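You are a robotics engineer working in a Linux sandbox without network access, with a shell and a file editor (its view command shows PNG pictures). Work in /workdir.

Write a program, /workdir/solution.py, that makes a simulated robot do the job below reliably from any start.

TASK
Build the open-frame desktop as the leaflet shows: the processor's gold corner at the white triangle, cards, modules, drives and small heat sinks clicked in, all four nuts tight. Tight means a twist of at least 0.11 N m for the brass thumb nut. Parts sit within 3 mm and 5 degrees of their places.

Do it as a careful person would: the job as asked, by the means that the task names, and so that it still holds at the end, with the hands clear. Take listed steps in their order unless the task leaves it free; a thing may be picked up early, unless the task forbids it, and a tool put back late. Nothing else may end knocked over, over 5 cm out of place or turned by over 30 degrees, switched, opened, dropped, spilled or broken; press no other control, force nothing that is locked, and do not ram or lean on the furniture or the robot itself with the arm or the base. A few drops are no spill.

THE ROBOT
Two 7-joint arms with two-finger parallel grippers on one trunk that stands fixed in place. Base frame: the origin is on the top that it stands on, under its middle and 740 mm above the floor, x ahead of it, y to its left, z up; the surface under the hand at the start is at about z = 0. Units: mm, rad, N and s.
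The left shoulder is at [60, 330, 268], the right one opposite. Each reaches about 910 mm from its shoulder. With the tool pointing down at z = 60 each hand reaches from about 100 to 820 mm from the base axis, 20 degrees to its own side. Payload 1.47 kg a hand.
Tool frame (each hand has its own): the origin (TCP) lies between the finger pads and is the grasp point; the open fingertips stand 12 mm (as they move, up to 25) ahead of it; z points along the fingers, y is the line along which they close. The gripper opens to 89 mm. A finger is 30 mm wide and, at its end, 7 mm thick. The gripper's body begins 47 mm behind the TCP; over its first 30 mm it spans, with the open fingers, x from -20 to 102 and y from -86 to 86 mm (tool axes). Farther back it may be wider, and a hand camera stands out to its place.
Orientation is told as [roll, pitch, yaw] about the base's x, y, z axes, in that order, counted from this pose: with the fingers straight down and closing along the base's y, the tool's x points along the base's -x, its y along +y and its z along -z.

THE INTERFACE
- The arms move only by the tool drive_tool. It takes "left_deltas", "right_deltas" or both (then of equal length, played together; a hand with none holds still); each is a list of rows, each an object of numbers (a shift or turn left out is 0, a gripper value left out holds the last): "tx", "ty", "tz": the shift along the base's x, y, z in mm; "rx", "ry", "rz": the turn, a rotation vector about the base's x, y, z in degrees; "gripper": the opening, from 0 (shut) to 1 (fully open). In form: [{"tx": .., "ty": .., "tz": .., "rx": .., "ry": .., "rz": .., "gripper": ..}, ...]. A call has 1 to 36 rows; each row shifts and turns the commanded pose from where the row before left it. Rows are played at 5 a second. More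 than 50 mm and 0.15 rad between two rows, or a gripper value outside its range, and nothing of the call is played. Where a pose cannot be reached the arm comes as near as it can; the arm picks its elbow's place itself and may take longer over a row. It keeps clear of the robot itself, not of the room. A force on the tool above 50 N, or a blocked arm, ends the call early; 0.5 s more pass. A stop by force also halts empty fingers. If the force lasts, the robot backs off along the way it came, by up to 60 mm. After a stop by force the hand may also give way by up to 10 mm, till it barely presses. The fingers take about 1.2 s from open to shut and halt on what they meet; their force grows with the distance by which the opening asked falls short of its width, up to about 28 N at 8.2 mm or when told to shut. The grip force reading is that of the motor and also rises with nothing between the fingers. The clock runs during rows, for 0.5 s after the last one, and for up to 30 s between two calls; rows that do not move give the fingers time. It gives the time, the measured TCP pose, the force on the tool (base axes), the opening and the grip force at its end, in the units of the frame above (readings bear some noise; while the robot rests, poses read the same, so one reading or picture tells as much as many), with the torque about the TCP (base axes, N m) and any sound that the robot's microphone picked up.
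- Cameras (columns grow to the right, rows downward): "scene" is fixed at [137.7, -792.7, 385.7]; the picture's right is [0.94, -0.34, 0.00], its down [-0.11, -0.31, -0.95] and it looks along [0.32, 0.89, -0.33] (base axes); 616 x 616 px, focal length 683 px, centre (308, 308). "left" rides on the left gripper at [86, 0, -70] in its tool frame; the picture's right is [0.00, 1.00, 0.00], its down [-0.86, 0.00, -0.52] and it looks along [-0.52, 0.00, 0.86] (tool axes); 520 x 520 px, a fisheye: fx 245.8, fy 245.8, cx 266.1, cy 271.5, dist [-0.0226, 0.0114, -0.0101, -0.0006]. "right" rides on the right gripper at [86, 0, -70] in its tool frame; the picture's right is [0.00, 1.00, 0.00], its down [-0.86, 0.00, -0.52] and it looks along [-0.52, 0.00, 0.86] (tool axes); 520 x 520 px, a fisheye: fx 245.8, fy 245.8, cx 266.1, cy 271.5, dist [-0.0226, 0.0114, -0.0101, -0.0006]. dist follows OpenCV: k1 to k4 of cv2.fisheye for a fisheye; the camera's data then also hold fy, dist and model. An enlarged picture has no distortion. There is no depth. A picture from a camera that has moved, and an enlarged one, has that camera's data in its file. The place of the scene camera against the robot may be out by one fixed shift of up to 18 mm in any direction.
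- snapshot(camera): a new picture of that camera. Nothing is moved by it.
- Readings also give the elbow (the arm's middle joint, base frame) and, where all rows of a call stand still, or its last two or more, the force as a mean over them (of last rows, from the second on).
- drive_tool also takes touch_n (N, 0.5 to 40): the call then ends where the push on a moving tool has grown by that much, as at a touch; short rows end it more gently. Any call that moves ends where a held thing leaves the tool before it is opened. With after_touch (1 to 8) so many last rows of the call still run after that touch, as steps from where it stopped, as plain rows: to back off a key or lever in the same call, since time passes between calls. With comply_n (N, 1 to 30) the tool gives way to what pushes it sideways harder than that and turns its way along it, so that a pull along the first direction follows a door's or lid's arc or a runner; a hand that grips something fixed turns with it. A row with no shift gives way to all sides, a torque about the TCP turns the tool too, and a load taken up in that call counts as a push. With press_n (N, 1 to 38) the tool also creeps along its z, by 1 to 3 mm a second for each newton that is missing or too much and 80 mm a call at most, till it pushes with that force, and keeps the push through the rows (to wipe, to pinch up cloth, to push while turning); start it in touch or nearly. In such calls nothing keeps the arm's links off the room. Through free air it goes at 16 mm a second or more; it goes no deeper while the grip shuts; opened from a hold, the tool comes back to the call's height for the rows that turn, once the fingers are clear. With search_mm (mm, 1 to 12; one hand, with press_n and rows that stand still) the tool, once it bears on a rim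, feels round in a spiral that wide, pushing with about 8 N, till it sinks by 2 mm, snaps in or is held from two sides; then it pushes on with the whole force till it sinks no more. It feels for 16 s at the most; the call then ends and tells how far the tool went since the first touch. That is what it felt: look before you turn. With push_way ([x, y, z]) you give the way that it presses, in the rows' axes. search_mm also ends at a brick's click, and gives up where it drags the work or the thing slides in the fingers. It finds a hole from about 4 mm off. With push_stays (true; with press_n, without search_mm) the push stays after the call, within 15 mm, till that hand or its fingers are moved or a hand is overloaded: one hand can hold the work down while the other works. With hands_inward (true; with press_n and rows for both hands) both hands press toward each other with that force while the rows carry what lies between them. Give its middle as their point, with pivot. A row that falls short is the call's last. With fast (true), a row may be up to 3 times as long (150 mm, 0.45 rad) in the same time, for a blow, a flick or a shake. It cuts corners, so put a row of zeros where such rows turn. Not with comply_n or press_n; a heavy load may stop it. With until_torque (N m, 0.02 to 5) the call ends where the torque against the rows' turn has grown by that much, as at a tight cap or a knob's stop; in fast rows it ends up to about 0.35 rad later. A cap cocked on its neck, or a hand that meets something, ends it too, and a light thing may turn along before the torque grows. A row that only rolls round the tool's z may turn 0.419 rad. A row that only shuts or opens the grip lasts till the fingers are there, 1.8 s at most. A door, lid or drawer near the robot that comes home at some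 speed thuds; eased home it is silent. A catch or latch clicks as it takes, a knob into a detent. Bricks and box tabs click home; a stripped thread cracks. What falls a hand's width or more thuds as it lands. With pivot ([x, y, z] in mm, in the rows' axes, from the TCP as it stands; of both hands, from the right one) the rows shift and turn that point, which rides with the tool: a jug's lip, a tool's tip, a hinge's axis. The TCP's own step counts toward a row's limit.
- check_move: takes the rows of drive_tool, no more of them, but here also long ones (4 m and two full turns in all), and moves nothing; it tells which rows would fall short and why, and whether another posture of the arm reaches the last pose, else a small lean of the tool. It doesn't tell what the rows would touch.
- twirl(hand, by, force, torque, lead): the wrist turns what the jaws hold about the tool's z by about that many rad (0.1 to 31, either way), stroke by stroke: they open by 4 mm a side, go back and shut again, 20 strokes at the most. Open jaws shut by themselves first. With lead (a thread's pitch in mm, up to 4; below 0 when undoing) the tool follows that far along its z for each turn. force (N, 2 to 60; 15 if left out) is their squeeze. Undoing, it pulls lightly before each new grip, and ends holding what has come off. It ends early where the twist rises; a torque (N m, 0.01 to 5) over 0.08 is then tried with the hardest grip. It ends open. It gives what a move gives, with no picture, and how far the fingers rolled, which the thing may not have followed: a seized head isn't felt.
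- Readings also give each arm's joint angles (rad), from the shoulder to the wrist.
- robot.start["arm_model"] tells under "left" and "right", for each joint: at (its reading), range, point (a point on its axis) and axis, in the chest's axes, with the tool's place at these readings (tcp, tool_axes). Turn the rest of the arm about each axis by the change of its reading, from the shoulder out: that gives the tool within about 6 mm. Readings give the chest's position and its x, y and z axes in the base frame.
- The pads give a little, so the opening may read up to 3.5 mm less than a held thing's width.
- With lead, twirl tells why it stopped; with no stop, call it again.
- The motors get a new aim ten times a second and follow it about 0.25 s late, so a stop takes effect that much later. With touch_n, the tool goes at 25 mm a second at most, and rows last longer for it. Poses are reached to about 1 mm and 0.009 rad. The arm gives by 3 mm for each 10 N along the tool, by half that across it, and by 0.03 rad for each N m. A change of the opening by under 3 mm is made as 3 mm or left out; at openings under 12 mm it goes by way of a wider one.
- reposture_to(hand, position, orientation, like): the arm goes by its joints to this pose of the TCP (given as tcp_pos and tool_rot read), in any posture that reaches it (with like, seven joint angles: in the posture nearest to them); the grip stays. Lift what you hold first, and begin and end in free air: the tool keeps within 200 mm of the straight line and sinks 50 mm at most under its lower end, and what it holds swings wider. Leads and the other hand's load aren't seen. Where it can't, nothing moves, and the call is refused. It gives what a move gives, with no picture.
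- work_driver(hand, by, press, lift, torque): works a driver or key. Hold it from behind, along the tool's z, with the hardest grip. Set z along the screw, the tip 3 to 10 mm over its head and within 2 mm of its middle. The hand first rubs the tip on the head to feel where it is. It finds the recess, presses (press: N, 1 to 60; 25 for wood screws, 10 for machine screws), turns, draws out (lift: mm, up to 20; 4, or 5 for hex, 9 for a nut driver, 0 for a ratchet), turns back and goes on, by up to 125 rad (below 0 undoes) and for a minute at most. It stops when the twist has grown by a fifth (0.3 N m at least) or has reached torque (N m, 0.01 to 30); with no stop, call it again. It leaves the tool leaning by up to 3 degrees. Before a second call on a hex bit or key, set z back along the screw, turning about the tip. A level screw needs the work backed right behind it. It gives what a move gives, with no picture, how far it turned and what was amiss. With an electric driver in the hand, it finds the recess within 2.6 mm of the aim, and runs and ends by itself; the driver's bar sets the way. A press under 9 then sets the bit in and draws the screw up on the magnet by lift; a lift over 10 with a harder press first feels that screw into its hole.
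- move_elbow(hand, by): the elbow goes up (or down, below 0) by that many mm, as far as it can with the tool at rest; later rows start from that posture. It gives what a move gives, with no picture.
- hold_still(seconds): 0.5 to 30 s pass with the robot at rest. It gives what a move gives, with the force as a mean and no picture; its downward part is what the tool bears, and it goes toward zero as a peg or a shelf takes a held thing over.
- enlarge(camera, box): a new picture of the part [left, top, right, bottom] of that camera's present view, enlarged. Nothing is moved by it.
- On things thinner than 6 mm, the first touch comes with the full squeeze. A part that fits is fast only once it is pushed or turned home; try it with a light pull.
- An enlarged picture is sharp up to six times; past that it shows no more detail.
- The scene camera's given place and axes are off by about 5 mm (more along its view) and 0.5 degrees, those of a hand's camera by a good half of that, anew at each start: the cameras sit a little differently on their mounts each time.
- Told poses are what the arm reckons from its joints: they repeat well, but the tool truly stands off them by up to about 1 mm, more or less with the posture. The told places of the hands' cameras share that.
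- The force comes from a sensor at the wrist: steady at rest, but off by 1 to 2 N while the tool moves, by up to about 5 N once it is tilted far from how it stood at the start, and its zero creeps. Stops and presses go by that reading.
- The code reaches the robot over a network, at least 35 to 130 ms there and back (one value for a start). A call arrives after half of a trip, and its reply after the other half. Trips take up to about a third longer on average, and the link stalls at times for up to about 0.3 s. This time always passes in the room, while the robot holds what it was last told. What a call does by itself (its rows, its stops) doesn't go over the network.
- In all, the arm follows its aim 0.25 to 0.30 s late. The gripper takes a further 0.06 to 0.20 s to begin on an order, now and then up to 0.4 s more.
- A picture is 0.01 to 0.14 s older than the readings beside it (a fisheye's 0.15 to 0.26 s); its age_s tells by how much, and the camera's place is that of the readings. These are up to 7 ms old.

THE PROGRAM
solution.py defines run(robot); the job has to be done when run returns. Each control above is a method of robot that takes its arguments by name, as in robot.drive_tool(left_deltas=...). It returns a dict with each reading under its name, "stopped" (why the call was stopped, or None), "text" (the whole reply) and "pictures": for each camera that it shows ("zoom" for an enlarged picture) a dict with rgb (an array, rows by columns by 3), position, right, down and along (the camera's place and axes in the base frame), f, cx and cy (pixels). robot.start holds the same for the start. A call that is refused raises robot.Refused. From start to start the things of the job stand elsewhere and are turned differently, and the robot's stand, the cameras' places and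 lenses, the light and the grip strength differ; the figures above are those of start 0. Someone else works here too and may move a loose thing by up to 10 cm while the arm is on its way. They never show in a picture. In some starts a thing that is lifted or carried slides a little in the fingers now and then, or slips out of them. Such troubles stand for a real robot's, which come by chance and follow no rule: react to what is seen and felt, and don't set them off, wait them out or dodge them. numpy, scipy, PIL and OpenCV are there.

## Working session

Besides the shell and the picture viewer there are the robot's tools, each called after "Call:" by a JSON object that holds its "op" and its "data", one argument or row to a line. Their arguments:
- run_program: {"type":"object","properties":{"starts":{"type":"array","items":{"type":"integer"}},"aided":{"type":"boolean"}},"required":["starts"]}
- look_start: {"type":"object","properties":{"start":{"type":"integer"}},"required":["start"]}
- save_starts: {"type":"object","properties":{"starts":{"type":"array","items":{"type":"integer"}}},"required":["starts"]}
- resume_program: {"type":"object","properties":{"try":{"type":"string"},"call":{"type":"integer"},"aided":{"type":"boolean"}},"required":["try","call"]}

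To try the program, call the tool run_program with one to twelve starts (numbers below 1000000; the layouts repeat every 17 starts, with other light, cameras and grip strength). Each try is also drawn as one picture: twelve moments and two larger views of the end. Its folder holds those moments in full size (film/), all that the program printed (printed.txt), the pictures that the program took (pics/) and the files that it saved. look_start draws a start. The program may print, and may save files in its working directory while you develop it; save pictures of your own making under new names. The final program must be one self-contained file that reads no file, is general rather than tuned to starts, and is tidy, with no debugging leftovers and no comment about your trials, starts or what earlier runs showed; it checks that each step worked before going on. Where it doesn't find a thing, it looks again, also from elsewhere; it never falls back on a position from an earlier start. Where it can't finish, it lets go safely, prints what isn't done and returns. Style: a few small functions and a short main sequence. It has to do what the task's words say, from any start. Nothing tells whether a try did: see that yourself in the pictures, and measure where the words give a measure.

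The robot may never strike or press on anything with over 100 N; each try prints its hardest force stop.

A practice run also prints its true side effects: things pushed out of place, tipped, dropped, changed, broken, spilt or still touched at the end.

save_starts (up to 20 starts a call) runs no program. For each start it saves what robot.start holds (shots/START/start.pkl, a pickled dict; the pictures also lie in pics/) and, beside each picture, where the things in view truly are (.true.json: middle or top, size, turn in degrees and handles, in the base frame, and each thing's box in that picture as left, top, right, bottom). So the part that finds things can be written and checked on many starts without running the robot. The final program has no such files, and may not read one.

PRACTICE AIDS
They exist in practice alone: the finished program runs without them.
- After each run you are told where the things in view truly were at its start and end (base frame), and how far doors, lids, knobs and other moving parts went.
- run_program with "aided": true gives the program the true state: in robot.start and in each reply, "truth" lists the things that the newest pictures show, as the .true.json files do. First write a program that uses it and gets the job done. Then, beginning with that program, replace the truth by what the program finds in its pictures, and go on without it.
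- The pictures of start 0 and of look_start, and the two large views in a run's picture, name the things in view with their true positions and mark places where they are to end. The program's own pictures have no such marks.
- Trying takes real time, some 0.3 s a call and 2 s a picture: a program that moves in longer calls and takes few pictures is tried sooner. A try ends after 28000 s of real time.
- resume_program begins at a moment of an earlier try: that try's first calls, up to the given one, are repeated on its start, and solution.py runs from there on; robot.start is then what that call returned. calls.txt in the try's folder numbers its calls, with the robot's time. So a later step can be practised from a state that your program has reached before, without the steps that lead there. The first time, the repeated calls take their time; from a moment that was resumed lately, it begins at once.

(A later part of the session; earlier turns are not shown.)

```bash
cd /workdir && cp -r src src_032 && ls && wc -l src/* && cat src/k_work.py
```

```text
G.pkl
G_COOLER.pkl
G_DRIVE.pkl
G_FAN.pkl
G_FLASH.pkl
G_GRAPHICS.pkl
G_MEMORY.pkl
G_NETWORK.pkl
G_POWER.pkl
G_PROCESSOR.pkl
G_REGULATOR_SINK.pkl
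__pycache__
ba.py
ba0.0.pkl
ba0.5.pkl
build.py
core.py
cs.py
data
dev.py
dev.txt
devlog.py
e1.py
e10.py
e2.py
e3.py
e4.py
e5.py
e6.py
e7.py
e8.py
e9.py
ed.py
edit1.py
edit2.py
exp.py
exp_all.py
exp_coin.py
exp_drop.py
exp_probe.py
exp_sub.py
exp_sub2.py
kin0.py
lg.py
lib0.py
mounts.pkl
o1.txt
o2.txt
off.py
ov.py
pc.py
pics
probe.pkl
probe_like.py
pv.py
runs
shots
solution.py
src
src_018
src_019
src_025
src_026
src_029
src_031
src_032
start0
t.py
t1.py
t10.py
t11.py
t12.py
t13.py
t14.py
t15.py
t16.py
t17.py
t18.py
t19.py
t2.py
t20.py
t21.py
t22.py
t23.py
t24.py
t25.py
t26.py
t27.py
t28.py
t29.py
t3.py
t30.py
t31.py
t32.py
t33.py
t34.py
t35.py
t36.py
t37.py
t38.py
t39.py
t4.py
t40.py
t41.py
t42.py
t43.py
t44.py
t45.py
t46.py
t47.py
t48.py
t49.py
t5.py
t6.py
t7.py
t7a.txt
t7b.txt
t8.py
t9.py
tab.py
util.py
v
   163 src/a_geometry.py
   107 src/b_shapes.py
   467 src/c_vision.py
   120 src/d_arm.py
   205 src/e_robot.py
   104 src/f_models.py
   258 src/g_parts.py
    71 src/h_bench.py
   238 src/i_find.py
   108 src/j_plan.py
   409 src/k_work.py
    34 src/l_main.py
  2284 total
# ---------------------------------------------------------------- handling parts

def measure(thing, view, spread, wide, others, axes=np.eye(4), stretch=0.0, rivals=()):
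    """A thing's pose and quality of fit in one view."""
    def fitted(guess, leeway):
        return fit(thing.shape, guess, [view], np.array(leeway), others, axes, stretch=stretch)

    return refit(fitted, thing.place, spread, wide, rivals)


def take(bench, arm, part, grip, joints):
    """Closes the hand on a part that lies ready or that the other hand shows. Gives the force on the empty hand."""
    width, expected = grip.widths[0], part.place
    arm.open_to(width + 2 * SLACK)
    try:
        arm.travel(joints, bench.scene(arm))
    except Trouble:
        part.shun(arm, grip)
        raise
    others = bench.sights(part) + [(hand_shape(round(arm.other.gap)), arm.other.place)]
    height, tilt = (1.5, 0.015) if arm.other.held or part.strayed else (0.4, 0.005)
    yaw = 0.005 if part.base in bench.racks else 0.03
    view = arm.look_at(part.outline(8))
    if view.sees(placed(expected, part.shape.skin[0][:200]), others).mean() > 0.15:
        place, quality = measure(part, view, [1.5, 1.5, height, tilt, tilt, yaw], [4, 4, 2 * height, 0.04, 0.04, 3 * yaw],
                                 others, stretch=part.stretch)
        part.put(place, part.base)
        if quality < 0.1 or not part.is_near(expected, 7, 0.3):
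            raise Trouble(f"the {part.name} is no longer where it was")

    def pinched(short):
        return part.body.at(part.place).clearance(between_fingers(width).at(backed(tool, short))) < 0

    tool = part.place @ grip.tools[0]
    free, idle, shallow = arm.slide(backed(tool, 45), speed=80), arm.force, not pinched(4.5)
    free = free and arm.slide(backed(tool, 0.5 * shallow), speed=20, touch_n=5)
    if free and shallow:
        arm.open_to(width + 2)
        free = arm.slide(backed(tool, -3), speed=8, touch_n=4)
    if not free:
        arm.slide(backed(arm.place, 0.5))
    short = placed(inv(arm.place), tool[:3, 3])[2]
    if pinched(short + 1.5):
        arm.open_to(0)
        if max(0.25, width - 4) < arm.gap < width + 4.5:
            arm.held, arm.held_gap, part.tried = part, arm.gap, []
            part.put(backed(arm.place, -short) @ inv(grip.tools[0]), arm)
            return idle
    part.shun(arm, grip)
    withdraw(arm, max(width, arm.gap - SLACK))
    raise Trouble(f"the fingers missed the {part.name}")


def withdraw(arm, width):
    """Opens the hand and takes it back."""
    arm.held = None
    arm.open_to(width + 2 * SLACK)
    arm.slide(backed(arm.place, APPROACH), speed=100)


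def squared(arm):
    """The held part's place with the faces that lie nearly flat on the pads lying quite so."""
    part, closing = arm.held, arm.place[:3, 1]
    normal = max([*part.place[:3, :3].T, *-part.place[:3, :3].T], key=closing.dot)
    turn = np.cross(normal, closing) * (normal @ closing > np.cos(0.06))
    return pose(part.middle, turn) @ pose(-part.middle) @ part.place


def check_hold(bench, arm):
    """Measures how the part sits in the hand, where it may have slid or turned. Tells whether that is about as it was."""
    part, expected, closing = arm.held, squared(arm), arm.place[:3, 1]
    if part.hidden_by(arm):
        return True
    part.put(expected, arm)
    pads, down = pose(placed(arm.place, (fingertip(arm.gap) - 8) * Z)), closing[2] * closing - Z
    slid = np.array([pads @ pose(way * down, turn * closing) @ inv(pads) @ expected
                     for way, turn in itertools.product((0, 6, 12, 18, 24), (-0.2, 0, 0.2))])
    rivals = [*slid[part.body.at(slid).clearance(between_fingers(arm.gap).at(arm.place)) < 0], *(expected @ turn for turn in part.lookalikes)]
    view = arm.look_at(part.outline(8))
    place, quality = measure(part, view, [0.45, 0.3, 2.8, 0.003, 0.009, 0.006], [4, 0.4, 4, 0.004, 0.12, 0.008],
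                             bench.sights(part), arm.place, part.stretch, rivals)
    if quality > 0.1:
        part.put(part.marked(place, view), arm)
    return part.is_near(expected, 6, 0.15)


def check_frame(bench, arm, seat):
    """Measures where the frame stands, by the camera that is to guide the hand. Tells whether it showed there clearly."""
    frame, others = bench.frame, bench.sights(bench.frame)
    if seat[2, 3] > bench.fan.seat[2, 3]:
        frame, others = bench.frame_with_fan, bench.sights(bench.frame, bench.fan)
        frame.put(bench.frame.place)
    points = frame.shape.edges[0]
    view = arm.look_at(placed(frame.place, points[np.linalg.norm((points - seat[:3, 3])[:, :2], axis=1) < 75]), 115)
    place, quality = measure(frame, view, [1.2, 1.2, 0.6, 0.003, 0.003, 0.005], [4, 4, 0.6, 0.003, 0.003, 0.02], others)
    bench.frame.put(place)
    return quality > 0.16


def is_in_seat(bench, part):
    return any(part.is_near(raised(bench.frame.place @ seat, 2), 4, 0.3) for seat in part.seats)


def lies_home(bench, part):
    """Tells whether the part is one that is only laid in, and lies where it should."""
    loose = not part.clicks and not isinstance(part, Nut)
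    return loose and any(part.is_near(bench.frame.place @ seat, 2, 3 * DEG) for seat in part.seats)


def pick(bench, part):
    """Finds the part and lifts it. Tells whether it did, or else the part lies home or holds fast in its seat."""
    views = locate(bench, part)
    part.put(part.marked(part.place, views[0]))
    if lies_home(bench, part):
        return False
    part.tried.append(part.middle)
    arm, (grip, *_) = choose(bench, part, [(arm, at_pick(bench, arm, part, part.grips)[0]) for arm in bench.arms])
    usable_grip, joints = at_pick(bench, arm, part, grip)
    if np.isinf(usable_grip.costs[0]):
        part.shun(arm, grip)
        raise Trouble(f"the {part.name} is out of reach")
    in_seat = is_in_seat(bench, part)
    on_rack = min(part.body.at(part.place).clearance(rack.body.at(rack.place)) for rack in bench.racks) < 2
    pull = 1.7 + part.shape.radius / 60 if on_rack else 4 if in_seat else 12
    bench.make_way(arm)
    idle, start = take(bench, arm, part, grip, joints[0])[2], arm.place
    if arm.slide(raised(start, 22), speed=25, touch_n=pull + 2.5 + max(0, arm.force[2] - idle)) and idle - arm.force[2] < pull:
        arm.slide(raised(start, LIFT), speed=80)
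        return True
    arm.slide(start, speed=25, touch_n=10)
    part.put(part.place)
    part.shun(arm, grip)
    withdraw(arm, arm.gap)
    if not in_seat:
        raise Trouble(f"the {part.name} sticks")
    return False


def held_grip(arm):
    return Grips(inv(arm.held.local)[None], np.array([arm.gap + 1]), np.zeros(1))


def hand_over(bench, giver, grip):
    part = giver.held
    give_joints, take_joints = meeting(bench, giver, part, grip)
    bench.go(giver, give_joints)
    if check_hold(bench, giver):
        take(bench, giver.other, part, grip, take_joints)
        withdraw(giver, giver.gap)


def regrip(bench, part):
    """Passes the part from hand to hand till it is held so that it can go in."""
    for _ in range(5):
        arm = part.base
        check_hold(bench, arm)
        _, (_, *onward) = choose(bench, part, [(arm, held_grip(arm))])
        if not onward:
            return
        hand_over(bench, arm, onward[0])
    raise Trouble(f"the {part.name} keeps changing hands")


def lay_down(bench, arm):
    """Puts what the hand holds on a free spot of the table."""
    hand, scene = arm.hand(), bench.scene(arm, parked=True)
    spots = pose(RNG.uniform((170, -350, 0), (480, 550, 0), (400, 3)))
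    spots = spots[np.argsort(-Boxes.of([(-30, 30, -30, 30, 45, 50)]).at(spots).clearance(scene, 90).round())[:40]]
    reach = (hand.poses[:, 2, 3] + hand.extent()[:, 2]).max()
    tools = spots @ downward(reach * Z, RNG.uniform(-np.pi, np.pi, len(spots)))
    joints, found = arm.postures([raised(tools, 25), tools], hand, scene, 15)
    if not found.any():
        raise Trouble(f"there is no room to put the {arm.held.name} down")
    bench.go(arm, joints[found.argmax()])
    arm.lower(40)
    arm.lose()
    withdraw(arm, arm.gap + 20)


# ---------------------------------------------------------------- setting parts in

def height_above(bench, part, seat):
    return part.middle[2] - placed(bench.frame.place @ seat, part.shape.middle)[2]


def offer(bench, arm, doubting=True):
    """Brings the held part just above its seat, and gives that seat."""
    part = arm.held
    costs, (seat,), (joints,) = at_seat(bench, arm, part, held_grip(arm))
    if np.isinf(costs[0]):
        raise Trouble(f"the {part.name} cannot be set in as it is held")
    bench.go(arm, joints)
    for height in (8, 3):
        if not check_hold(bench, arm):
            arm.slide(raised(arm.place, part.depth + HOVER - height_above(bench, part, seat)), speed=50)
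            raise Trouble(f"the {part.name} has moved in the fingers")
        if not check_frame(bench, arm, seat) and doubting and height > 3:
            follow(bench, bench.frame, views_round(bench, bench.frame, 2))
            return offer(bench, arm, False)
        arm.slide(raised(bench.frame.place @ seat, part.depth + height) @ inv(part.local), speed=3 * height, touch_n=4)
    return seat


def feel_in(bench, arm, seat):
    """Lowers the held part into its seat. It feels for the mouth if it lands on the rim, and rocks if it jams there."""
    part, clicks, mouth = arm.held, arm.clicks, raised(bench.frame.place @ seat, arm.held.depth)
    foot = np.r_[placed(mouth, part.shape.middle)[:2], bench.frame.place[2, 3] + part.seat[2, 3] + part.depth]
    for way in (None, 2.5, Z, arm.place[:3, 1], 4, Z):
        if np.ndim(way):
            arm.rock(foot, 1.6 * DEG * way)
        elif way:
            arm.feel_round(way)
        arm.lower(height_above(bench, part, seat) + 8)
        if arm.clicks > clicks or height_above(bench, part, seat) < part.entered:
            break
    if isinstance(part, Nut):
        arm.feel_round(2.5)
    height = height_above(bench, part, seat)
    missed = height >= max(part.entered, min(0.65 * part.depth, 4)) or np.linalg.norm((part.middle - foot)[:2]) > 4
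    if missed and arm.clicks == clicks and not part.hidden_by(arm):
        arm.slide(raised(arm.place, part.depth + HOVER - height), speed=30)
        raise Trouble(f"the {part.name} does not go in")


def walls_felt(arm, idle):
    """Moves the held part to either side of its foot. Gives the ways in which it met a wall."""
    start, ways = raised(arm.place, 0.4), []
    for way in np.outer((1, -1), arm.held.place[:3, 0]):
        arm.slide(start, speed=20)
        arm.slide(pose(3.2 * way) @ start, speed=8, touch_n=5)
        if (idle - arm.bear()) @ way > 0.8:
            ways.append(way)
    arm.slide(start, speed=20)
    return ways


def push_in(bench, arm, seat):
    """Lowers the held part into its seat and presses on it. If its thin foot then stands beside the slot, it moves over."""
    part, clicks, idle = arm.held, arm.clicks, arm.bear()
    while True:
        feel_in(bench, arm, seat)
        if arm.clicks == clicks and not isinstance(part, Nut):
            arm.press(40 if part.topples else 26 if part.clicks else 7)
        walls = walls_felt(arm, idle) if part.topples and arm.clicks == clicks and part.misses < 4 else None
        if walls is None or len(walls) == 2 or arm.clicks > clicks:
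            return
        part.misses += 1
        again = walls and part.misses % 2
        arm.slide(raised(arm.place, part.depth + (8 if again else HOVER)), speed=30)
        if not again:
            raise Trouble(f"the {part.name} has missed its slot")
        arm.slide(pose(4.8 * walls[0]) @ arm.aim, speed=30)
        part.put(raised(bench.frame.place @ seat, part.depth + 4), arm)


def stand_over(bench, part, height, gap, cost_of):
    """Brings the nearest hand that can over the part's seat, fingers down. Gives it, and its pose with their tips at height."""
    tools = part.seat @ downward((height + fingertip(gap)) * Z, np.arange(0, 360, 15) * DEG)
    for arm in sorted(bench.arms, key=lambda arm: np.linalg.norm(arm.place[:3, 3] - part.middle)):
        scene, lowest = bench.scene(arm, part, parked=True), bench.frame.place @ tools
        joints, found = arm.postures([raised(lowest, 40), lowest], hand_boxes(gap), scene, 5)
        costs = np.where(found & (hand_boxes(gap).at(lowest).clearance(scene) > 2), cost_of(arm, tools, joints), np.inf)
        if np.isfinite(costs.min()):
            arm.open_to(gap)
            bench.go(arm, joints[costs.argmin()])
            check_frame(bench, arm, part.seat)
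            return arm, bench.frame.place @ tools[costs.argmin()]
    raise Trouble(f"no hand gets at the {part.name}")


def press_home(bench, part):
    """Presses on the part with shut fingertips that lie across it. Tells whether it clicked."""
    def cost_of(arm, tools, joints):
        crossing = np.abs(tools[:, 0, 0])
        return np.where(crossing > 0.6, np.abs(joints - arm.joints).max(1) - 3 * crossing, np.inf)

    arm, lowest = stand_over(bench, part, part.shape.high[2] - 3, 0, cost_of)
    clicks = arm.clicks
    if arm.slide(raised(lowest, 12), speed=40, touch_n=4) and not arm.lower(26):
        arm.slide(raised(lowest, 40), speed=60)
        return False
    arm.press(42)
    arm.slide(raised(lowest, 40), speed=60)
    return arm.clicks > clicks


def roll_home(bench, coin):
    """Rolls a coin cell that stands loose in its socket on by steps, and presses after each. Tells whether it clicked."""
    def cost_of(arm, tools, joints):
        return np.where(np.abs(tools[:, 0, 1]) > 0.99, strain(joints), np.inf)

    arm, upright = stand_over(bench, coin, 13, 3 + 2 * SLACK, cost_of)
    before, after = (pose(coin.middle, way * 12 * DEG * upright[:3, 1]) @ pose(-coin.middle) @ upright for way in (-1, 1))
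    clicks = arm.clicks
    arm.slide(raised(before, 15), speed=40)
    for _ in range(22):
        arm.slide(before, speed=20, touch_n=6)
        arm.open_to(0)
        if arm.clicks > clicks or not 2 < arm.gap < 5:
            break
        arm.slide(raised(after, 4), speed=25, touch_n=8)
        arm.lower(5)
        arm.press(30)
        arm.open_to(3 + 2 * SLACK)
    withdraw(arm, 3)
    return arm.clicks > clicks


def click_in(bench, part):
    """Makes a part click that stands in its seat. Tells whether it did."""
    return press_home(bench, part) or (roll_home if isinstance(part, Coin) else press_home)(bench, part)


def turn_nut(arm, nut, lowest, way):
    """Turns a nut by one stroke, in the middle of the wrist's range, where the elbow keeps still. Tells what stopped it."""
    middle = raised(lowest, max(0.5, 3.5 - nut.turned * nut.pitch / (2 * np.pi)))
    if not all(arm.slide(middle @ pose(turn=roll * Z), speed=25, touch_n=5) for roll in (0, -way * nut.stroke / 2)):
        return "a touch"
    reply = arm.call("twirl", hand=arm.side, by=way * nut.stroke, lead=way * nut.pitch, torque=0.16)
    nut.turned += way * max(0.5, abs(reply.get("fingers rolled", 0)))
    return (reply["stopped"] or "") if arm.gap > nut.width else "an empty grip"


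def screw_down(bench, nut):
    """Turns a nut down its stud, and tells whether it got as far as it was to go. One that jams early is undone again."""
    arm, lowest = stand_over(bench, nut, 3.5, nut.width + 2 * SLACK, lambda arm, tools, joints: strain(joints) + np.abs(joints[:, 6]))
    seen = lowest = levelled(lowest, lowest[2, 3])
    stop = ""
    while nut.turned < (72 if nut.snug else 28) and (not stop or "too hard" in stop):
        stop = turn_nut(arm, nut, lowest, 1)
        drawn = (0.6 * lowest + 0.4 * arm.place - seen)[:3, 3] * [1, 1, 0]  # the stud draws the hand toward its axis
        lowest = pose(drawn.clip(-3.5, 3.5)) @ seen
    jammed = "torque" in stop and nut.turned < 24
    while jammed and nut.turned > -3 and not turn_nut(arm, nut, lowest, -1):
        pass
    withdraw(arm, nut.width)
    return not jammed if "torque" in stop else not nut.snug and nut.turned >= 28


def is_seated(bench, arm, part):
    """Tells whether the part shows at its place."""
    view, seat = arm.look_at(part.outline(8)), part.place
    place, quality = measure(part, view, [0.8, 0.8, 0.5, 0.008, 0.008, 0.01], [3, 3, 2, 0.08, 0.08, 0.06], bench.sights(part), stretch=part.stretch)
    part.put(part.marked(place, view))
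    seated = quality > 0.15 and part.is_near(seat, part.leeway, 4 * DEG)
    part.put(seat, bench.frame)
    return seated


def set_in(bench, arm):
    """Sets the held part into its seat, makes it fast and lets go. Tells whether it is home."""
    part, clicks = arm.held, arm.clicks
    seat, width = offer(bench, arm), arm.gap
    push_in(bench, arm, seat)
    height = height_above(bench, part, seat)
    part.leave(bench.frame.place @ seat, bench.frame)
    withdraw(arm, width)
    if isinstance(part, Nut):
        part.turned = 0.0
        return screw_down(bench, part)
    if part.clicks:
        return arm.clicks > clicks or click_in(bench, part)
    return height < part.down and is_seated(bench, arm, part)


def make_fast(bench, part):
    """Finishes a part that has caught in its seat by itself. Tells whether it is home."""
    part.put(part.place, bench.frame)
    if isinstance(part, Nut):
        return screw_down(bench, part)
    if part.clicks:
        return press_home(bench, part) or height_above(bench, part, part.seat) < 1.5
    return lies_home(bench, part)


def install(bench, part):
    """Gets a part into its place, taking it up again from wherever a failed attempt has left it."""
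    failures = 0
    for _ in range(12):
        try:
            if isinstance(part.base, Arm) or pick(bench, part):
                regrip(bench, part)
                part.done = set_in(bench, part.base)
            else:
                part.done = make_fast(bench, part)
            if part.done:
                return
            raise Trouble(f"the {part.name} is not home")
        except Exception as trouble:
            print(f"{part.name}: {trouble}")
            failures = failures + 1 if isinstance(part.base, Arm) else 0
        if failures > 2:
            part.shun(part.base, held_grip(part.base))
            with contextlib.suppress(Trouble, Slip):
                lay_down(bench, part.base)


def tighten(bench, nuts):
    """Draws the nuts tight crosswise. The fan settles under them, so it goes round till none of them gives any more."""
    for _ in range(4):
        before = np.array([nut.turned for nut in nuts])
        for nut in nuts:
            started, nut.done, nut.snug = nut.done, False, True
            with contextlib.suppress(Trouble):
                nut.done = started and screw_down(bench, nut)
            if not nut.done:
                install(bench, nut)
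        if np.abs(before - [nut.turned for nut in nuts]).max() < 1.5 or not all(nut.done for nut in nuts):
            break
```

```bash
cd /workdir && python3 lg.py 032_start101 9 15 -v | sed -E 's/ [hfT]\.[0-9]+:[0-9.]+//g' | cut -c1-220 | head -150
```

```text
## 032_start101
 9 memory stick
STATE 9 call 93 real 676 cpu 114
search memory stick r22 q0.44 at [344.8,365.4,25.5] up [-0.01,0.0,1.0] err  (2.9s)
choose memory stick left [(6.6,[0.0,0.0,39.0],[0.0,0.0,-1.0],0.8)] (0.7s)
  100 t174 drive l 1x{gripper: 0.16} {} -> [327.1,307.4,197.2] F [-0.7,0.1,0.3] g 14.8 
  fit take #103 q0.52 d [0.9,0.01,-0.08] [0.0,-0.1,0.0] f544 err 
  104 t178 drive l 2x{tx: 0.78,ty: 0.24,tz: -20.08,ry: -0.1,rz: 0.04} {} -> [345.6,364.1,91.6] F [-0.4,-0.4,0.3] g 14.8 
  105 t181 drive l 12x{tx: 0.07,ty: 0.53,tz: -45.0} {touch_n: 5} -> [346.2,364.1,46.9] F [-0.8,-0.5,0.3] g 14.8 
  106 t182 drive l 1x{gripper: 0.0} {} -> [346.1,364.0,46.8] F [-0.7,-0.5,0.1] g 6.8 
  107 t184 drive l 5x{tx: 0.39,ty: -1.14,tz: 22.18,rx: 0.12,ry: 0.21,rz: 0.05} {touch_n: np.float64(5.3495337218967425)} -> [346.7,363.4,69.5] F [-0.3,-0.2,-0.3] g 6.8 
  108 t185 drive l 3x{tz: 38.0} {} -> [346.3,363.3,107.5] F [-0.4,-0.2,-0.6] g 6.8 
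INJECT lay
  fit check_hold #110 q0.49 d [-0.15,-0.4,0.7] [-0.1,0.0,0.2] f361 err 
  115 t196 drive l 17x{tz: -40.0} {touch_n: 4} -> [186.3,8.2,39.1] F [-0.8,0.3,0.8] g 6.8 {'stopped': ' touch'}
  116 t198 drive l 1x{gripper: 0.39} {} -> [186.2,8.3,39.0] F [-0.8,0.0,0.0] g 34.8 
  117 t199 drive l 4x{tx: -0.31,ty: -0.1,tz: 64.9} {} -> [185.6,8.6,103.8] F [-0.6,-0.1,0.0] g 34.8 
SAY memory stick: laid
STATE s126 call 126 real 740 cpu 117
  truth []
search memory stick r22 q0.50 at [182.7,27.2,2.8] up [-1.0,0.0,-0.02] err  (32.6s)
choose memory stick right [(36.0,[-23.0,0.0,18.0],[1.0,0.0,0.0],2.9),(6.6,[0.0,40.0,39.0],[0.0,0.0,-1.0],7.6)] (1.0s)
  128 t223 drive r 1x{gripper: 0.49} {} -> [332.1,-330.3,622.1] F [0.3,0.3,0.1] g 44.4 
  fit take #132 q0.39 d [-0.73,-1.1,-0.26] [-0.3,0.4,-0.1] f570 err 
  133 t229 drive r 2x{tx: -0.11,ty: -1.2,tz: -20.26,rx: -0.25,ry: 0.38,rz: -0.07} {} -> [181.8,27.3,70.9] F [0.4,0.2,0.0] g 44.4 
  134 t232 drive r 12x{tx: 0.1,ty: -1.08,tz: -44.49} {touch_n: 5} -> [182.6,27.1,26.3] F [0.2,0.3,0.2] g 44.4 
  135 t232 drive r 1x{gripper: 0.43} {} -> [182.6,27.0,26.7] F [-0.1,0.3,-0.1] g 38.4 
  136 t234 drive r 3x{ty: -0.09,tz: -3.5} {touch_n: 4} -> [182.4,26.8,25.2] F [-0.1,0.5,0.1] g 38.4 {'stopped': ' touch'}
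  137 t234 drive r 1x{ty: 0.01,tz: 0.5} {} -> [182.4,26.9,25.2] F [0.0,0.6,-0.1] g 38.4 
  138 t236 drive r 1x{gripper: 0.0} {} -> [182.4,26.8,25.1] F [0.3,0.4,-0.1] g 0.0 
  139 t237 drive r 1x{gripper: 0.49} {} -> [182.5,26.7,25.3] F [-0.1,0.4,0.0] g 44.0 
  140 t239 drive r 4x{tx: -0.18,ty: 1.36,tz: 64.58} {} -> [182.1,27.1,90.0] F [0.4,0.3,0.0] g 44.0 
take TROUBLE the fingers missed the memory stick
SAY memory stick: the fingers missed the memory stick
STATE s155 call 155 real 809 cpu 129
  truth []
search memory stick r22 q0.24 at [191.8,93.7,16.0] up [-0.36,0.0,0.93] err  (35.0s)
  159 t279 drive l 1x{gripper: 1.0} {} -> [180.6,403.5,305.8] F [-0.4,-0.3,0.2] g 88.8 
  188 t313 drive r 1x{gripper: 1.0} {} -> [75.7,-129.2,312.1] F [0.6,0.3,0.2] g 88.8 
follow frame [0.3,0.2,0.0,0.0,0.0,0.2]
follow parts rack [0.3,-0.6,0.1,0.0,0.0,0.0]
follow card rack [-0.3,-0.7,0.1,0.0,0.0,0.0]
STATE s205 call 205 real 895 cpu 142
  truth []
search memory stick r600 q0.33 at [170.9,91.7,5.2] up [-0.98,0.01,0.22] err  (30.6s)
STATE s215 call 215 real 943 cpu 157
  truth []
search memory stick r22 q0.38 at [170.9,91.8,3.1] up [1.0,0.0,-0.01] err  (16.2s)
choose memory stick right [(36.0,[23.0,0.0,18.0],[-1.0,0.0,0.0],3.1),(6.6,[0.0,40.0,39.0],[0.0,0.0,-1.0],7.7)] (0.9s)
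  217 t375 drive r 1x{gripper: 0.49} {} -> [332.5,-330.0,622.3] F [0.0,0.6,0.0] g 43.6 
  fit take #221 q0.39 d [-0.36,-1.11,-0.43] [-0.8,0.3,-0.2] f574 err 
  222 t381 drive r 2x{tx: 0.09,ty: -0.31,tz: -20.44,rx: -0.76,ry: 0.27,rz: -0.15} {} -> [170.4,91.0,71.4] F [0.6,0.1,0.2] g 43.6 
  223 t385 drive r 12x{tx: 0.06,ty: -0.85,tz: -44.49} {touch_n: 5} -> [170.2,90.7,27.5] F [-0.1,0.0,-0.1] g 43.6 
  224 t386 drive r 1x{gripper: 0.43} {} -> [170.3,90.8,27.1] F [-0.2,0.1,0.1] g 37.6 
  225 t387 drive r 3x{ty: -0.07,tz: -3.5} {touch_n: 4} -> [170.3,90.8,24.8] F [0.4,0.2,0.7] g 37.6 {'stopped': ' touch'}
  226 t388 drive r 1x{ty: 0.01,tz: 0.5} {} -> [170.3,91.0,24.8] F [0.2,0.3,0.4] g 37.6 
  227 t389 drive r 1x{gripper: 0.0} {} -> [170.3,91.0,25.0] F [0.3,0.1,1.3] g 36.0 
  228 t391 drive r 5x{ty: 0.19,tz: 21.7} {touch_n: np.float64(15.6)} -> [170.7,90.6,47.2] F [-0.2,0.4,0.0] g 36.0 
  229 t392 drive r 3x{tz: 38.0} {} -> [170.3,90.2,84.7] F [-0.3,0.5,-0.3] g 36.0 
  fit check_hold #231 q0.33 d [-0.15,0.23,1.17] [0.0,-0.2,0.2] f397 err 
choose memory stick right [(37.0,[23.0,0.0,18.0],[-1.0,0.0,0.0],0.0),(6.6,[0.0,-40.0,39.0],[0.0,0.0,-1.0],4.6)] (0.2s)
  fit check_hold #235 q0.32 d [0.01,-0.24,-0.25] [0.0,0.2,0.2] f399 err 
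  236 t400 drive l 1x{gripper: 0.16} {} -> [332.6,329.8,622.1] F [-0.3,-0.2,-0.2] g 14.4 
  fit take #240 q0.50 d [0.16,-0.66,1.04] [0.4,-0.7,0.9] f641 err 
  241 t406 drive l 2x{tx: -9.84,ty: -17.42,tz: -4.25,rx: 0.31,ry: -0.64,rz: 0.86} {} -> [323.0,183.6,154.0] F [0.2,0.0,0.0] g 14.4 
  242 t409 drive l 12x{tx: -19.08,ty: -38.23,tz: -14.13} {touch_n: 5} -> [304.1,144.3,139.5] F [0.4,0.0,0.3] g 14.4 
  243 t410 drive l 1x{gripper: 0.0} {} -> [303.8,144.2,139.6] F [-0.3,-0.5,0.8] g 6.8 
  244 t411 drive r 1x{gripper: 0.49} {} -> [324.2,103.9,158.6] F [0.1,0.5,0.3] g 44.0 
  245 t413 drive r 4x{tx: -15.36,ty: -13.61,tz: 61.53,rx: -0.03,ry: 0.18,rz: -0.03} {} -> [308.7,90.5,221.0] F [0.8,0.6,-0.3] g 44.0 
  fit check_hold #247 q0.58 d [-0.12,0.57,0.97] [0.1,0.2,0.2] f470 err 
choose memory stick left [(7.8,[1.0,-40.0,39.0],[0.0,0.0,-1.0],0.0)] (0.0s)
  fit check_hold #255 q0.32 d [0.0,-0.83,1.92] [0.0,0.5,0.1] f474 err 
  fit check_frame #257 q0.34 d [0.03,1.61,0.53] [0.1,0.0,0.1] f607 err 
  258 t430 drive l 7x{tx: 0.3,ty: 0.67,tz: -30.0,rx: 0.21,ry: 0.47,rz: -0.03} {touch_n: 4} -> [452.3,84.0,75.8] F [-0.4,-0.3,-0.4] g 6.8 
  fit check_hold #260 q0.28 d [0.14,0.23,-2.77] [-0.1,-0.1,0.2] f482 err 
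  fit check_frame #262 q0.33 d [-0.2,0.28,0.08] [0.0,0.1,-0.1] f487 err 
  263 t435 drive l 5x{tx: -0.41,ty: 0.39,tz: -7.75,rx: 0.19,rz: -0.04} {touch_n: 4} -> [451.6,84.8,68.1] F [-0.2,-0.2,-0.2] g 6.8 
     BEAR [[-0.4,-0.2,-0.2],[0.3,0.2,0.2]]
HEIGHT feel [0.1,0.0,5.7]
  265 t437 drive l 6x{tz: -13.73} {touch_n: 4} -> [451.5,84.4,63.3] F [-0.2,-0.2,-0.1] g 6.8 {'stopped': ' touch'}
HEIGHT feel [0.4,-0.2,0.7]
HEIGHT feel [0.4,-0.2,0.7]
  266 t438 drive l 1x{tz: -2.0} {} -> [451.4,84.4,62.2] F [-2.0,-0.7,0.9] g 6.8 
  267 t439 drive l 1x{tx: -0.11,ty: -0.05,tz: -2.25} {} -> [451.4,84.3,61.9] F [-2.6,0.2,4.5] g 6.8 
  268 t439 drive l 1x{tx: -0.17,ty: 0.11,tz: -3.15} {} -> [451.6,84.1,61.4] F [-4.9,1.6,10.6] g 6.8 
  269 t440 drive l 1x{tx: -0.54,ty: 0.39,tz: -4.0} {} -> [451.7,83.9,60.9] F [-7.2,2.9,17.7] g 6.8 
  270 t441 drive l 1x{tx: -0.84,ty: 0.66,tz: -4.0} {} -> [451.6,83.9,60.8] F [-9.3,3.3,24.2] g 6.8 
  271 t442 drive l 1x{tx: -0.98,ty: 0.7,tz: -4.0} {} -> [451.6,84.0,60.4] F [-10.2,3.1,30.2] g 6.8 
  272 t442 drive l 1x{tx: -1.0,ty: 0.61,tz: -3.88} {} -> [452.3,84.1,58.1] F [-8.3,3.6,31.4] g 6.8 
  273 t444 drive l 4x{tx: 4.44,ty: -2.72,tz: 18.08,rx: -0.46,ry: -0.58,rz: -0.11} {} -> [452.4,84.4,58.1] F [-0.9,0.2,0.7] g 6.8 
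  274 t445 drive l 1x{tx: 0.1,ty: 0.3,tz: 0.4,rx: 0.23,ry: 0.17,rz: -0.12} {} -> [452.4,84.2,59.0] F [-0.5,-0.3,-0.2] g 6.8 
  275 t446 drive l 3x{ty: 3.2} {touch_n: 5} -> [452.3,84.5,59.0] F [-0.5,-0.9,-0.1] g 6.8 {'stopped': ' touch'}
     BEAR [[-0.1,-1.2,-0.5],[0.2,0.1,0.1]]
  277 t448 drive l 1x{tx: 0.1,ty: -0.1,tz: -0.5,rx: 0.29,ry: 0.17} {} -> [452.4,84.1,58.8] F [0.1,-1.7,-0.9] g 6.8 
  278 t449 drive l 3x{ty: -3.2} {touch_n: 5} -> [452.7,83.8,58.4] F [-0.7,0.4,-0.3] g 6.8 {'stopped': ' touch'}
     BEAR [[-0.4,0.3,-0.1],[0.3,0.2,0.1]]
  280 t451 drive l 1x{tx: -0.3,ty: 0.6,tz: 0.1,rx: -0.4,ry: -0.52} {} -> [452.4,84.1,58.3] F [-0.4,0.6,-0.3] g 6.8 
walls_felt WALLS 1 idle [-0.4,-0.2,-0.2] x [0.0,1.0,0.0] (7.6s)
  281 t452 drive l 2x{ty: -0.3,tz: 10.8,rx: -0.06,ry: -0.06} {} -> [452.2,84.0,69.1] F [-0.1,-0.1,-0.7] g 6.8 
  282 t453 drive l 1x{tx: 0.01,ty: 4.8,tz: -0.01} {} -> [452.6,88.3,68.9] F [-0.4,-0.3,-0.6] g 6.8 
HEIGHT feel [0.0,0.0,7.0]
  283 t455 drive l 7x{tz: -15.0} {touch_n: 4} -> [452.5,88.5,56.0] F [-0.5,-0.3,0.9] g 6.8 {'stopped': ' touch'}
HEIGHT feel [-0.3,-0.1,-5.9]
HEIGHT feel [-0.3,-0.1,-5.9]
  284 t456 drive l 1x{tz: -2.0} {} -> [452.8,88.4,55.9] F [-1.9,0.8,4.4] g 6.8 
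  285 t456 drive l 1x{tx: -0.35,ty: 0.18,tz: -2.88} {} -> [452.6,88.4,55.8] F [-4.6,1.4,10.6] g 6.8 
  286 t457 drive l 1x{tx: -0.48,ty: 0.24,tz: -4.0} {} -> [452.5,88.4,55.6] F [-7.5,3.2,16.9] g 6.8 
  287 t458 drive l 1x{tx: -0.7,ty: 0.42,tz: -4.0} {} -> [452.5,88.6,55.5] F [-8.4,5.1,24.6] g 6.8 
  288 t459 drive l 1x{tx: -0.79,ty: 0.47,tz: -4.0} {} -> [452.7,88.6,55.1] F [-9.8,5.7,31.2] g 6.8 
  289 t459 drive l 1x{tx: -1.0,ty: 0.53,tz: -3.88} {} -> [453.5,88.6,53.0] F [-7.7,6.0,33.4] g 6.8 
  290 t460 drive l 1x{tx: -1.0,ty: 0.56,tz: -3.0} {} -> [453.6,88.6,53.0] F [-9.4,6.0,40.2] g 6.8 
  291 t461 drive l 4x{tx: 5.42,ty: -2.3,tz: 20.76,rx: -0.74,ry: -0.35,rz: 0.12} {} -> [453.5,88.7,53.1] F [-0.3,-0.4,0.7] g 6.8 
  292 t462 drive l 1x{tx: -0.1,ty: 0.1,tz: 0.5,rx: 0.29,ry: -0.11,rz: -0.11} {} -> [453.5,88.7,53.1] F [-0.1,-0.3,0.7] g 6.8 
  293 t463 drive l 3x{ty: 3.2} {touch_n: 5} -> [453.8,91.9,53.2] F [-0.2,-0.1,-0.2] g 6.8 
     BEAR [[-0.2,0.0,-0.1],[0.2,0.2,0.0]]
  295 t465 drive l 1x{ty: -3.2,tz: 0.01} {} -> [453.5,88.7,53.4] F [-0.2,-0.1,-0.1] g 6.8 
  296 t466 drive l 3x{ty: -3.2} {touch_n: 5} -> [453.7,88.6,53.3] F [0.0,0.6,-0.1] g 6.8 {'stopped': ' touch'}
     BEAR [[0.1,0.7,-0.1],[0.1,0.4,0.1]]
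  298 t468 drive l 1x{tx: -0.2,ty: 0.1,tz: 0.2,ry: 0.06} {} -> [453.4,88.8,53.8] F [-0.3,0.3,-0.3] g 6.8 
walls_felt WALLS 1 idle [-0.4,-0.2,-0.2] x [0.0,1.0,0.0] (7.2s)
  299 t470 drive l 8x{tx: -0.1,ty: 0.1,tz: 43.3,ry: -0.17} {} -> [452.8,88.6,97.0] F [-0.3,-0.2,-0.6] g 6.8 
SAY memory stick: the memory stick has missed its slot
  fit check_hold #301 q0.38 d [0.02,-3.81,-2.99] [0.3,1.3,0.2] f470 err 
choose memory stick left [(7.8,[0.0,-41.0,33.0],[0.0,0.02,-1.0],0.0)] (0.0s)
  fit check_hold #304 q0.34 d [-0.01,-0.13,0.78] [-0.2,0.1,-0.1] f471 err 
  fit check_frame #306 q0.32 d [0.22,-0.4,-0.1] [0.0,-0.1,0.1] f586 err 
  307 t479 drive l 7x{tx: 0.31,ty: -0.83,tz: -31.36,rx: 0.49,ry: 0.08,rz: -0.25} {touch_n: 4} -> [453.3,84.2,69.0] F [-0.1,-0.2,-0.4] g 6.8 
  fit check_hold #309 q0.29 d [0.11,0.3,-2.52] [0.0,-0.8,0.1] f477 err 
  fit check_frame #311 q0.32 d [-0.08,0.11,-0.13] [0.0,0.0,-0.1] f463 err 
  312 t484 drive l 4x{tx: -0.5,ty: 0.57,tz: -7.05,rx: -0.29,ry: -0.79,rz: 0.11} {touch_n: 4} -> [452.8,84.2,62.6] F [-0.2,0.0,-0.3] g 6.8 
     BEAR [[-0.4,0.0,-0.3],[0.3,0.3,0.0]]
HEIGHT feel [-0.1,-0.3,6.0]
  314 t487 drive l 6x{tz: -14.0} {touch_n: 4} -> [453.4,84.4,55.5] F [-0.7,0.0,0.5] g 6.8 {'stopped': ' touch'}
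HEIGHT feel [0.0,0.5,-0.8]
HEIGHT feel [0.0,0.5,-0.8]
  315 t488 drive l 1x{tz: -2.0} {} -> [453.4,84.3,55.5] F [-2.6,1.2,4.5] g 6.8 
  316 t489 drive l 1x{tx: -0.19,ty: 0.19,tz: -3.0} {} -> [453.4,84.3,55.4] F [-3.9,1.5,10.2] g 6.8 
  317 t489 drive l 1x{tx: -0.32,ty: 0.22,tz: -4.0} {} -> [453.4,84.3,55.4] F [-7.8,3.6,18.7] g 6.8 
  318 t490 drive l 1x{tx: -0.71,ty: 0.43,tz: -4.0} {} -> [453.3,84.3,55.4] F [-8.9,5.7,26.4] g 6.8 
  319 t491 drive l 1x{tx: -0.75,ty: 0.64,tz: -4.0} {} -> [453.5,84.1,54.0] F [-9.8,6.0,31.1] g 6.8 
  320 t492 drive l 1x{tx: -0.98,ty: 0.81,tz: -3.76} {} -> [455.0,84.3,47.5] F [-3.4,2.8,21.7] g 6.8 
  321 t493 drive l 3x{tx: 4.55,ty: -2.39,tz: 12.76,rx: -0.28,ry: -0.86,rz: -0.11} {} -> [454.8,84.2,46.9] F [2.4,0.2,-1.7] g 6.8 
  322 t494 drive l 1x{tx: -0.2,ty: -0.1,tz: -0.2} {} -> [454.8,84.2,46.9] F [2.5,0.4,-2.1] g 6.8 
  323 t495 drive l 3x{ty: 3.2} {touch_n: 5} -> [454.8,84.2,46.9] F [0.3,0.1,0.7] g 6.8 {'stopped': ' touch'}
     BEAR [[0.9,-0.5,-1.9],[0.2,0.4,-0.1]]
  325 t497 drive l 1x{tz: 0.4,rx: 0.06,ry: 0.11} {} -> [454.8,84.2,46.9] F [0.5,-0.4,-2.1] g 6.8 
  326 t498 drive l 3x{ty: -3.2} {touch_n: 5} -> [454.8,84.2,46.9] F [-0.2,0.4,-0.9] g 6.8 {'stopped': ' touch'}
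     BEAR [[0.1,0.2,-2.3],[0.3,0.2,0.1]]
  328 t500 drive l 1x{tz: 0.4,ry: 0.11} {} -> [454.8,84.2,46.9] F [0.0,0.0,-2.6] g 6.8 
walls_felt WALLS 0 idle [-0.4,0.0,-0.3] x [0.0,1.0,0.0] (8.2s)
```

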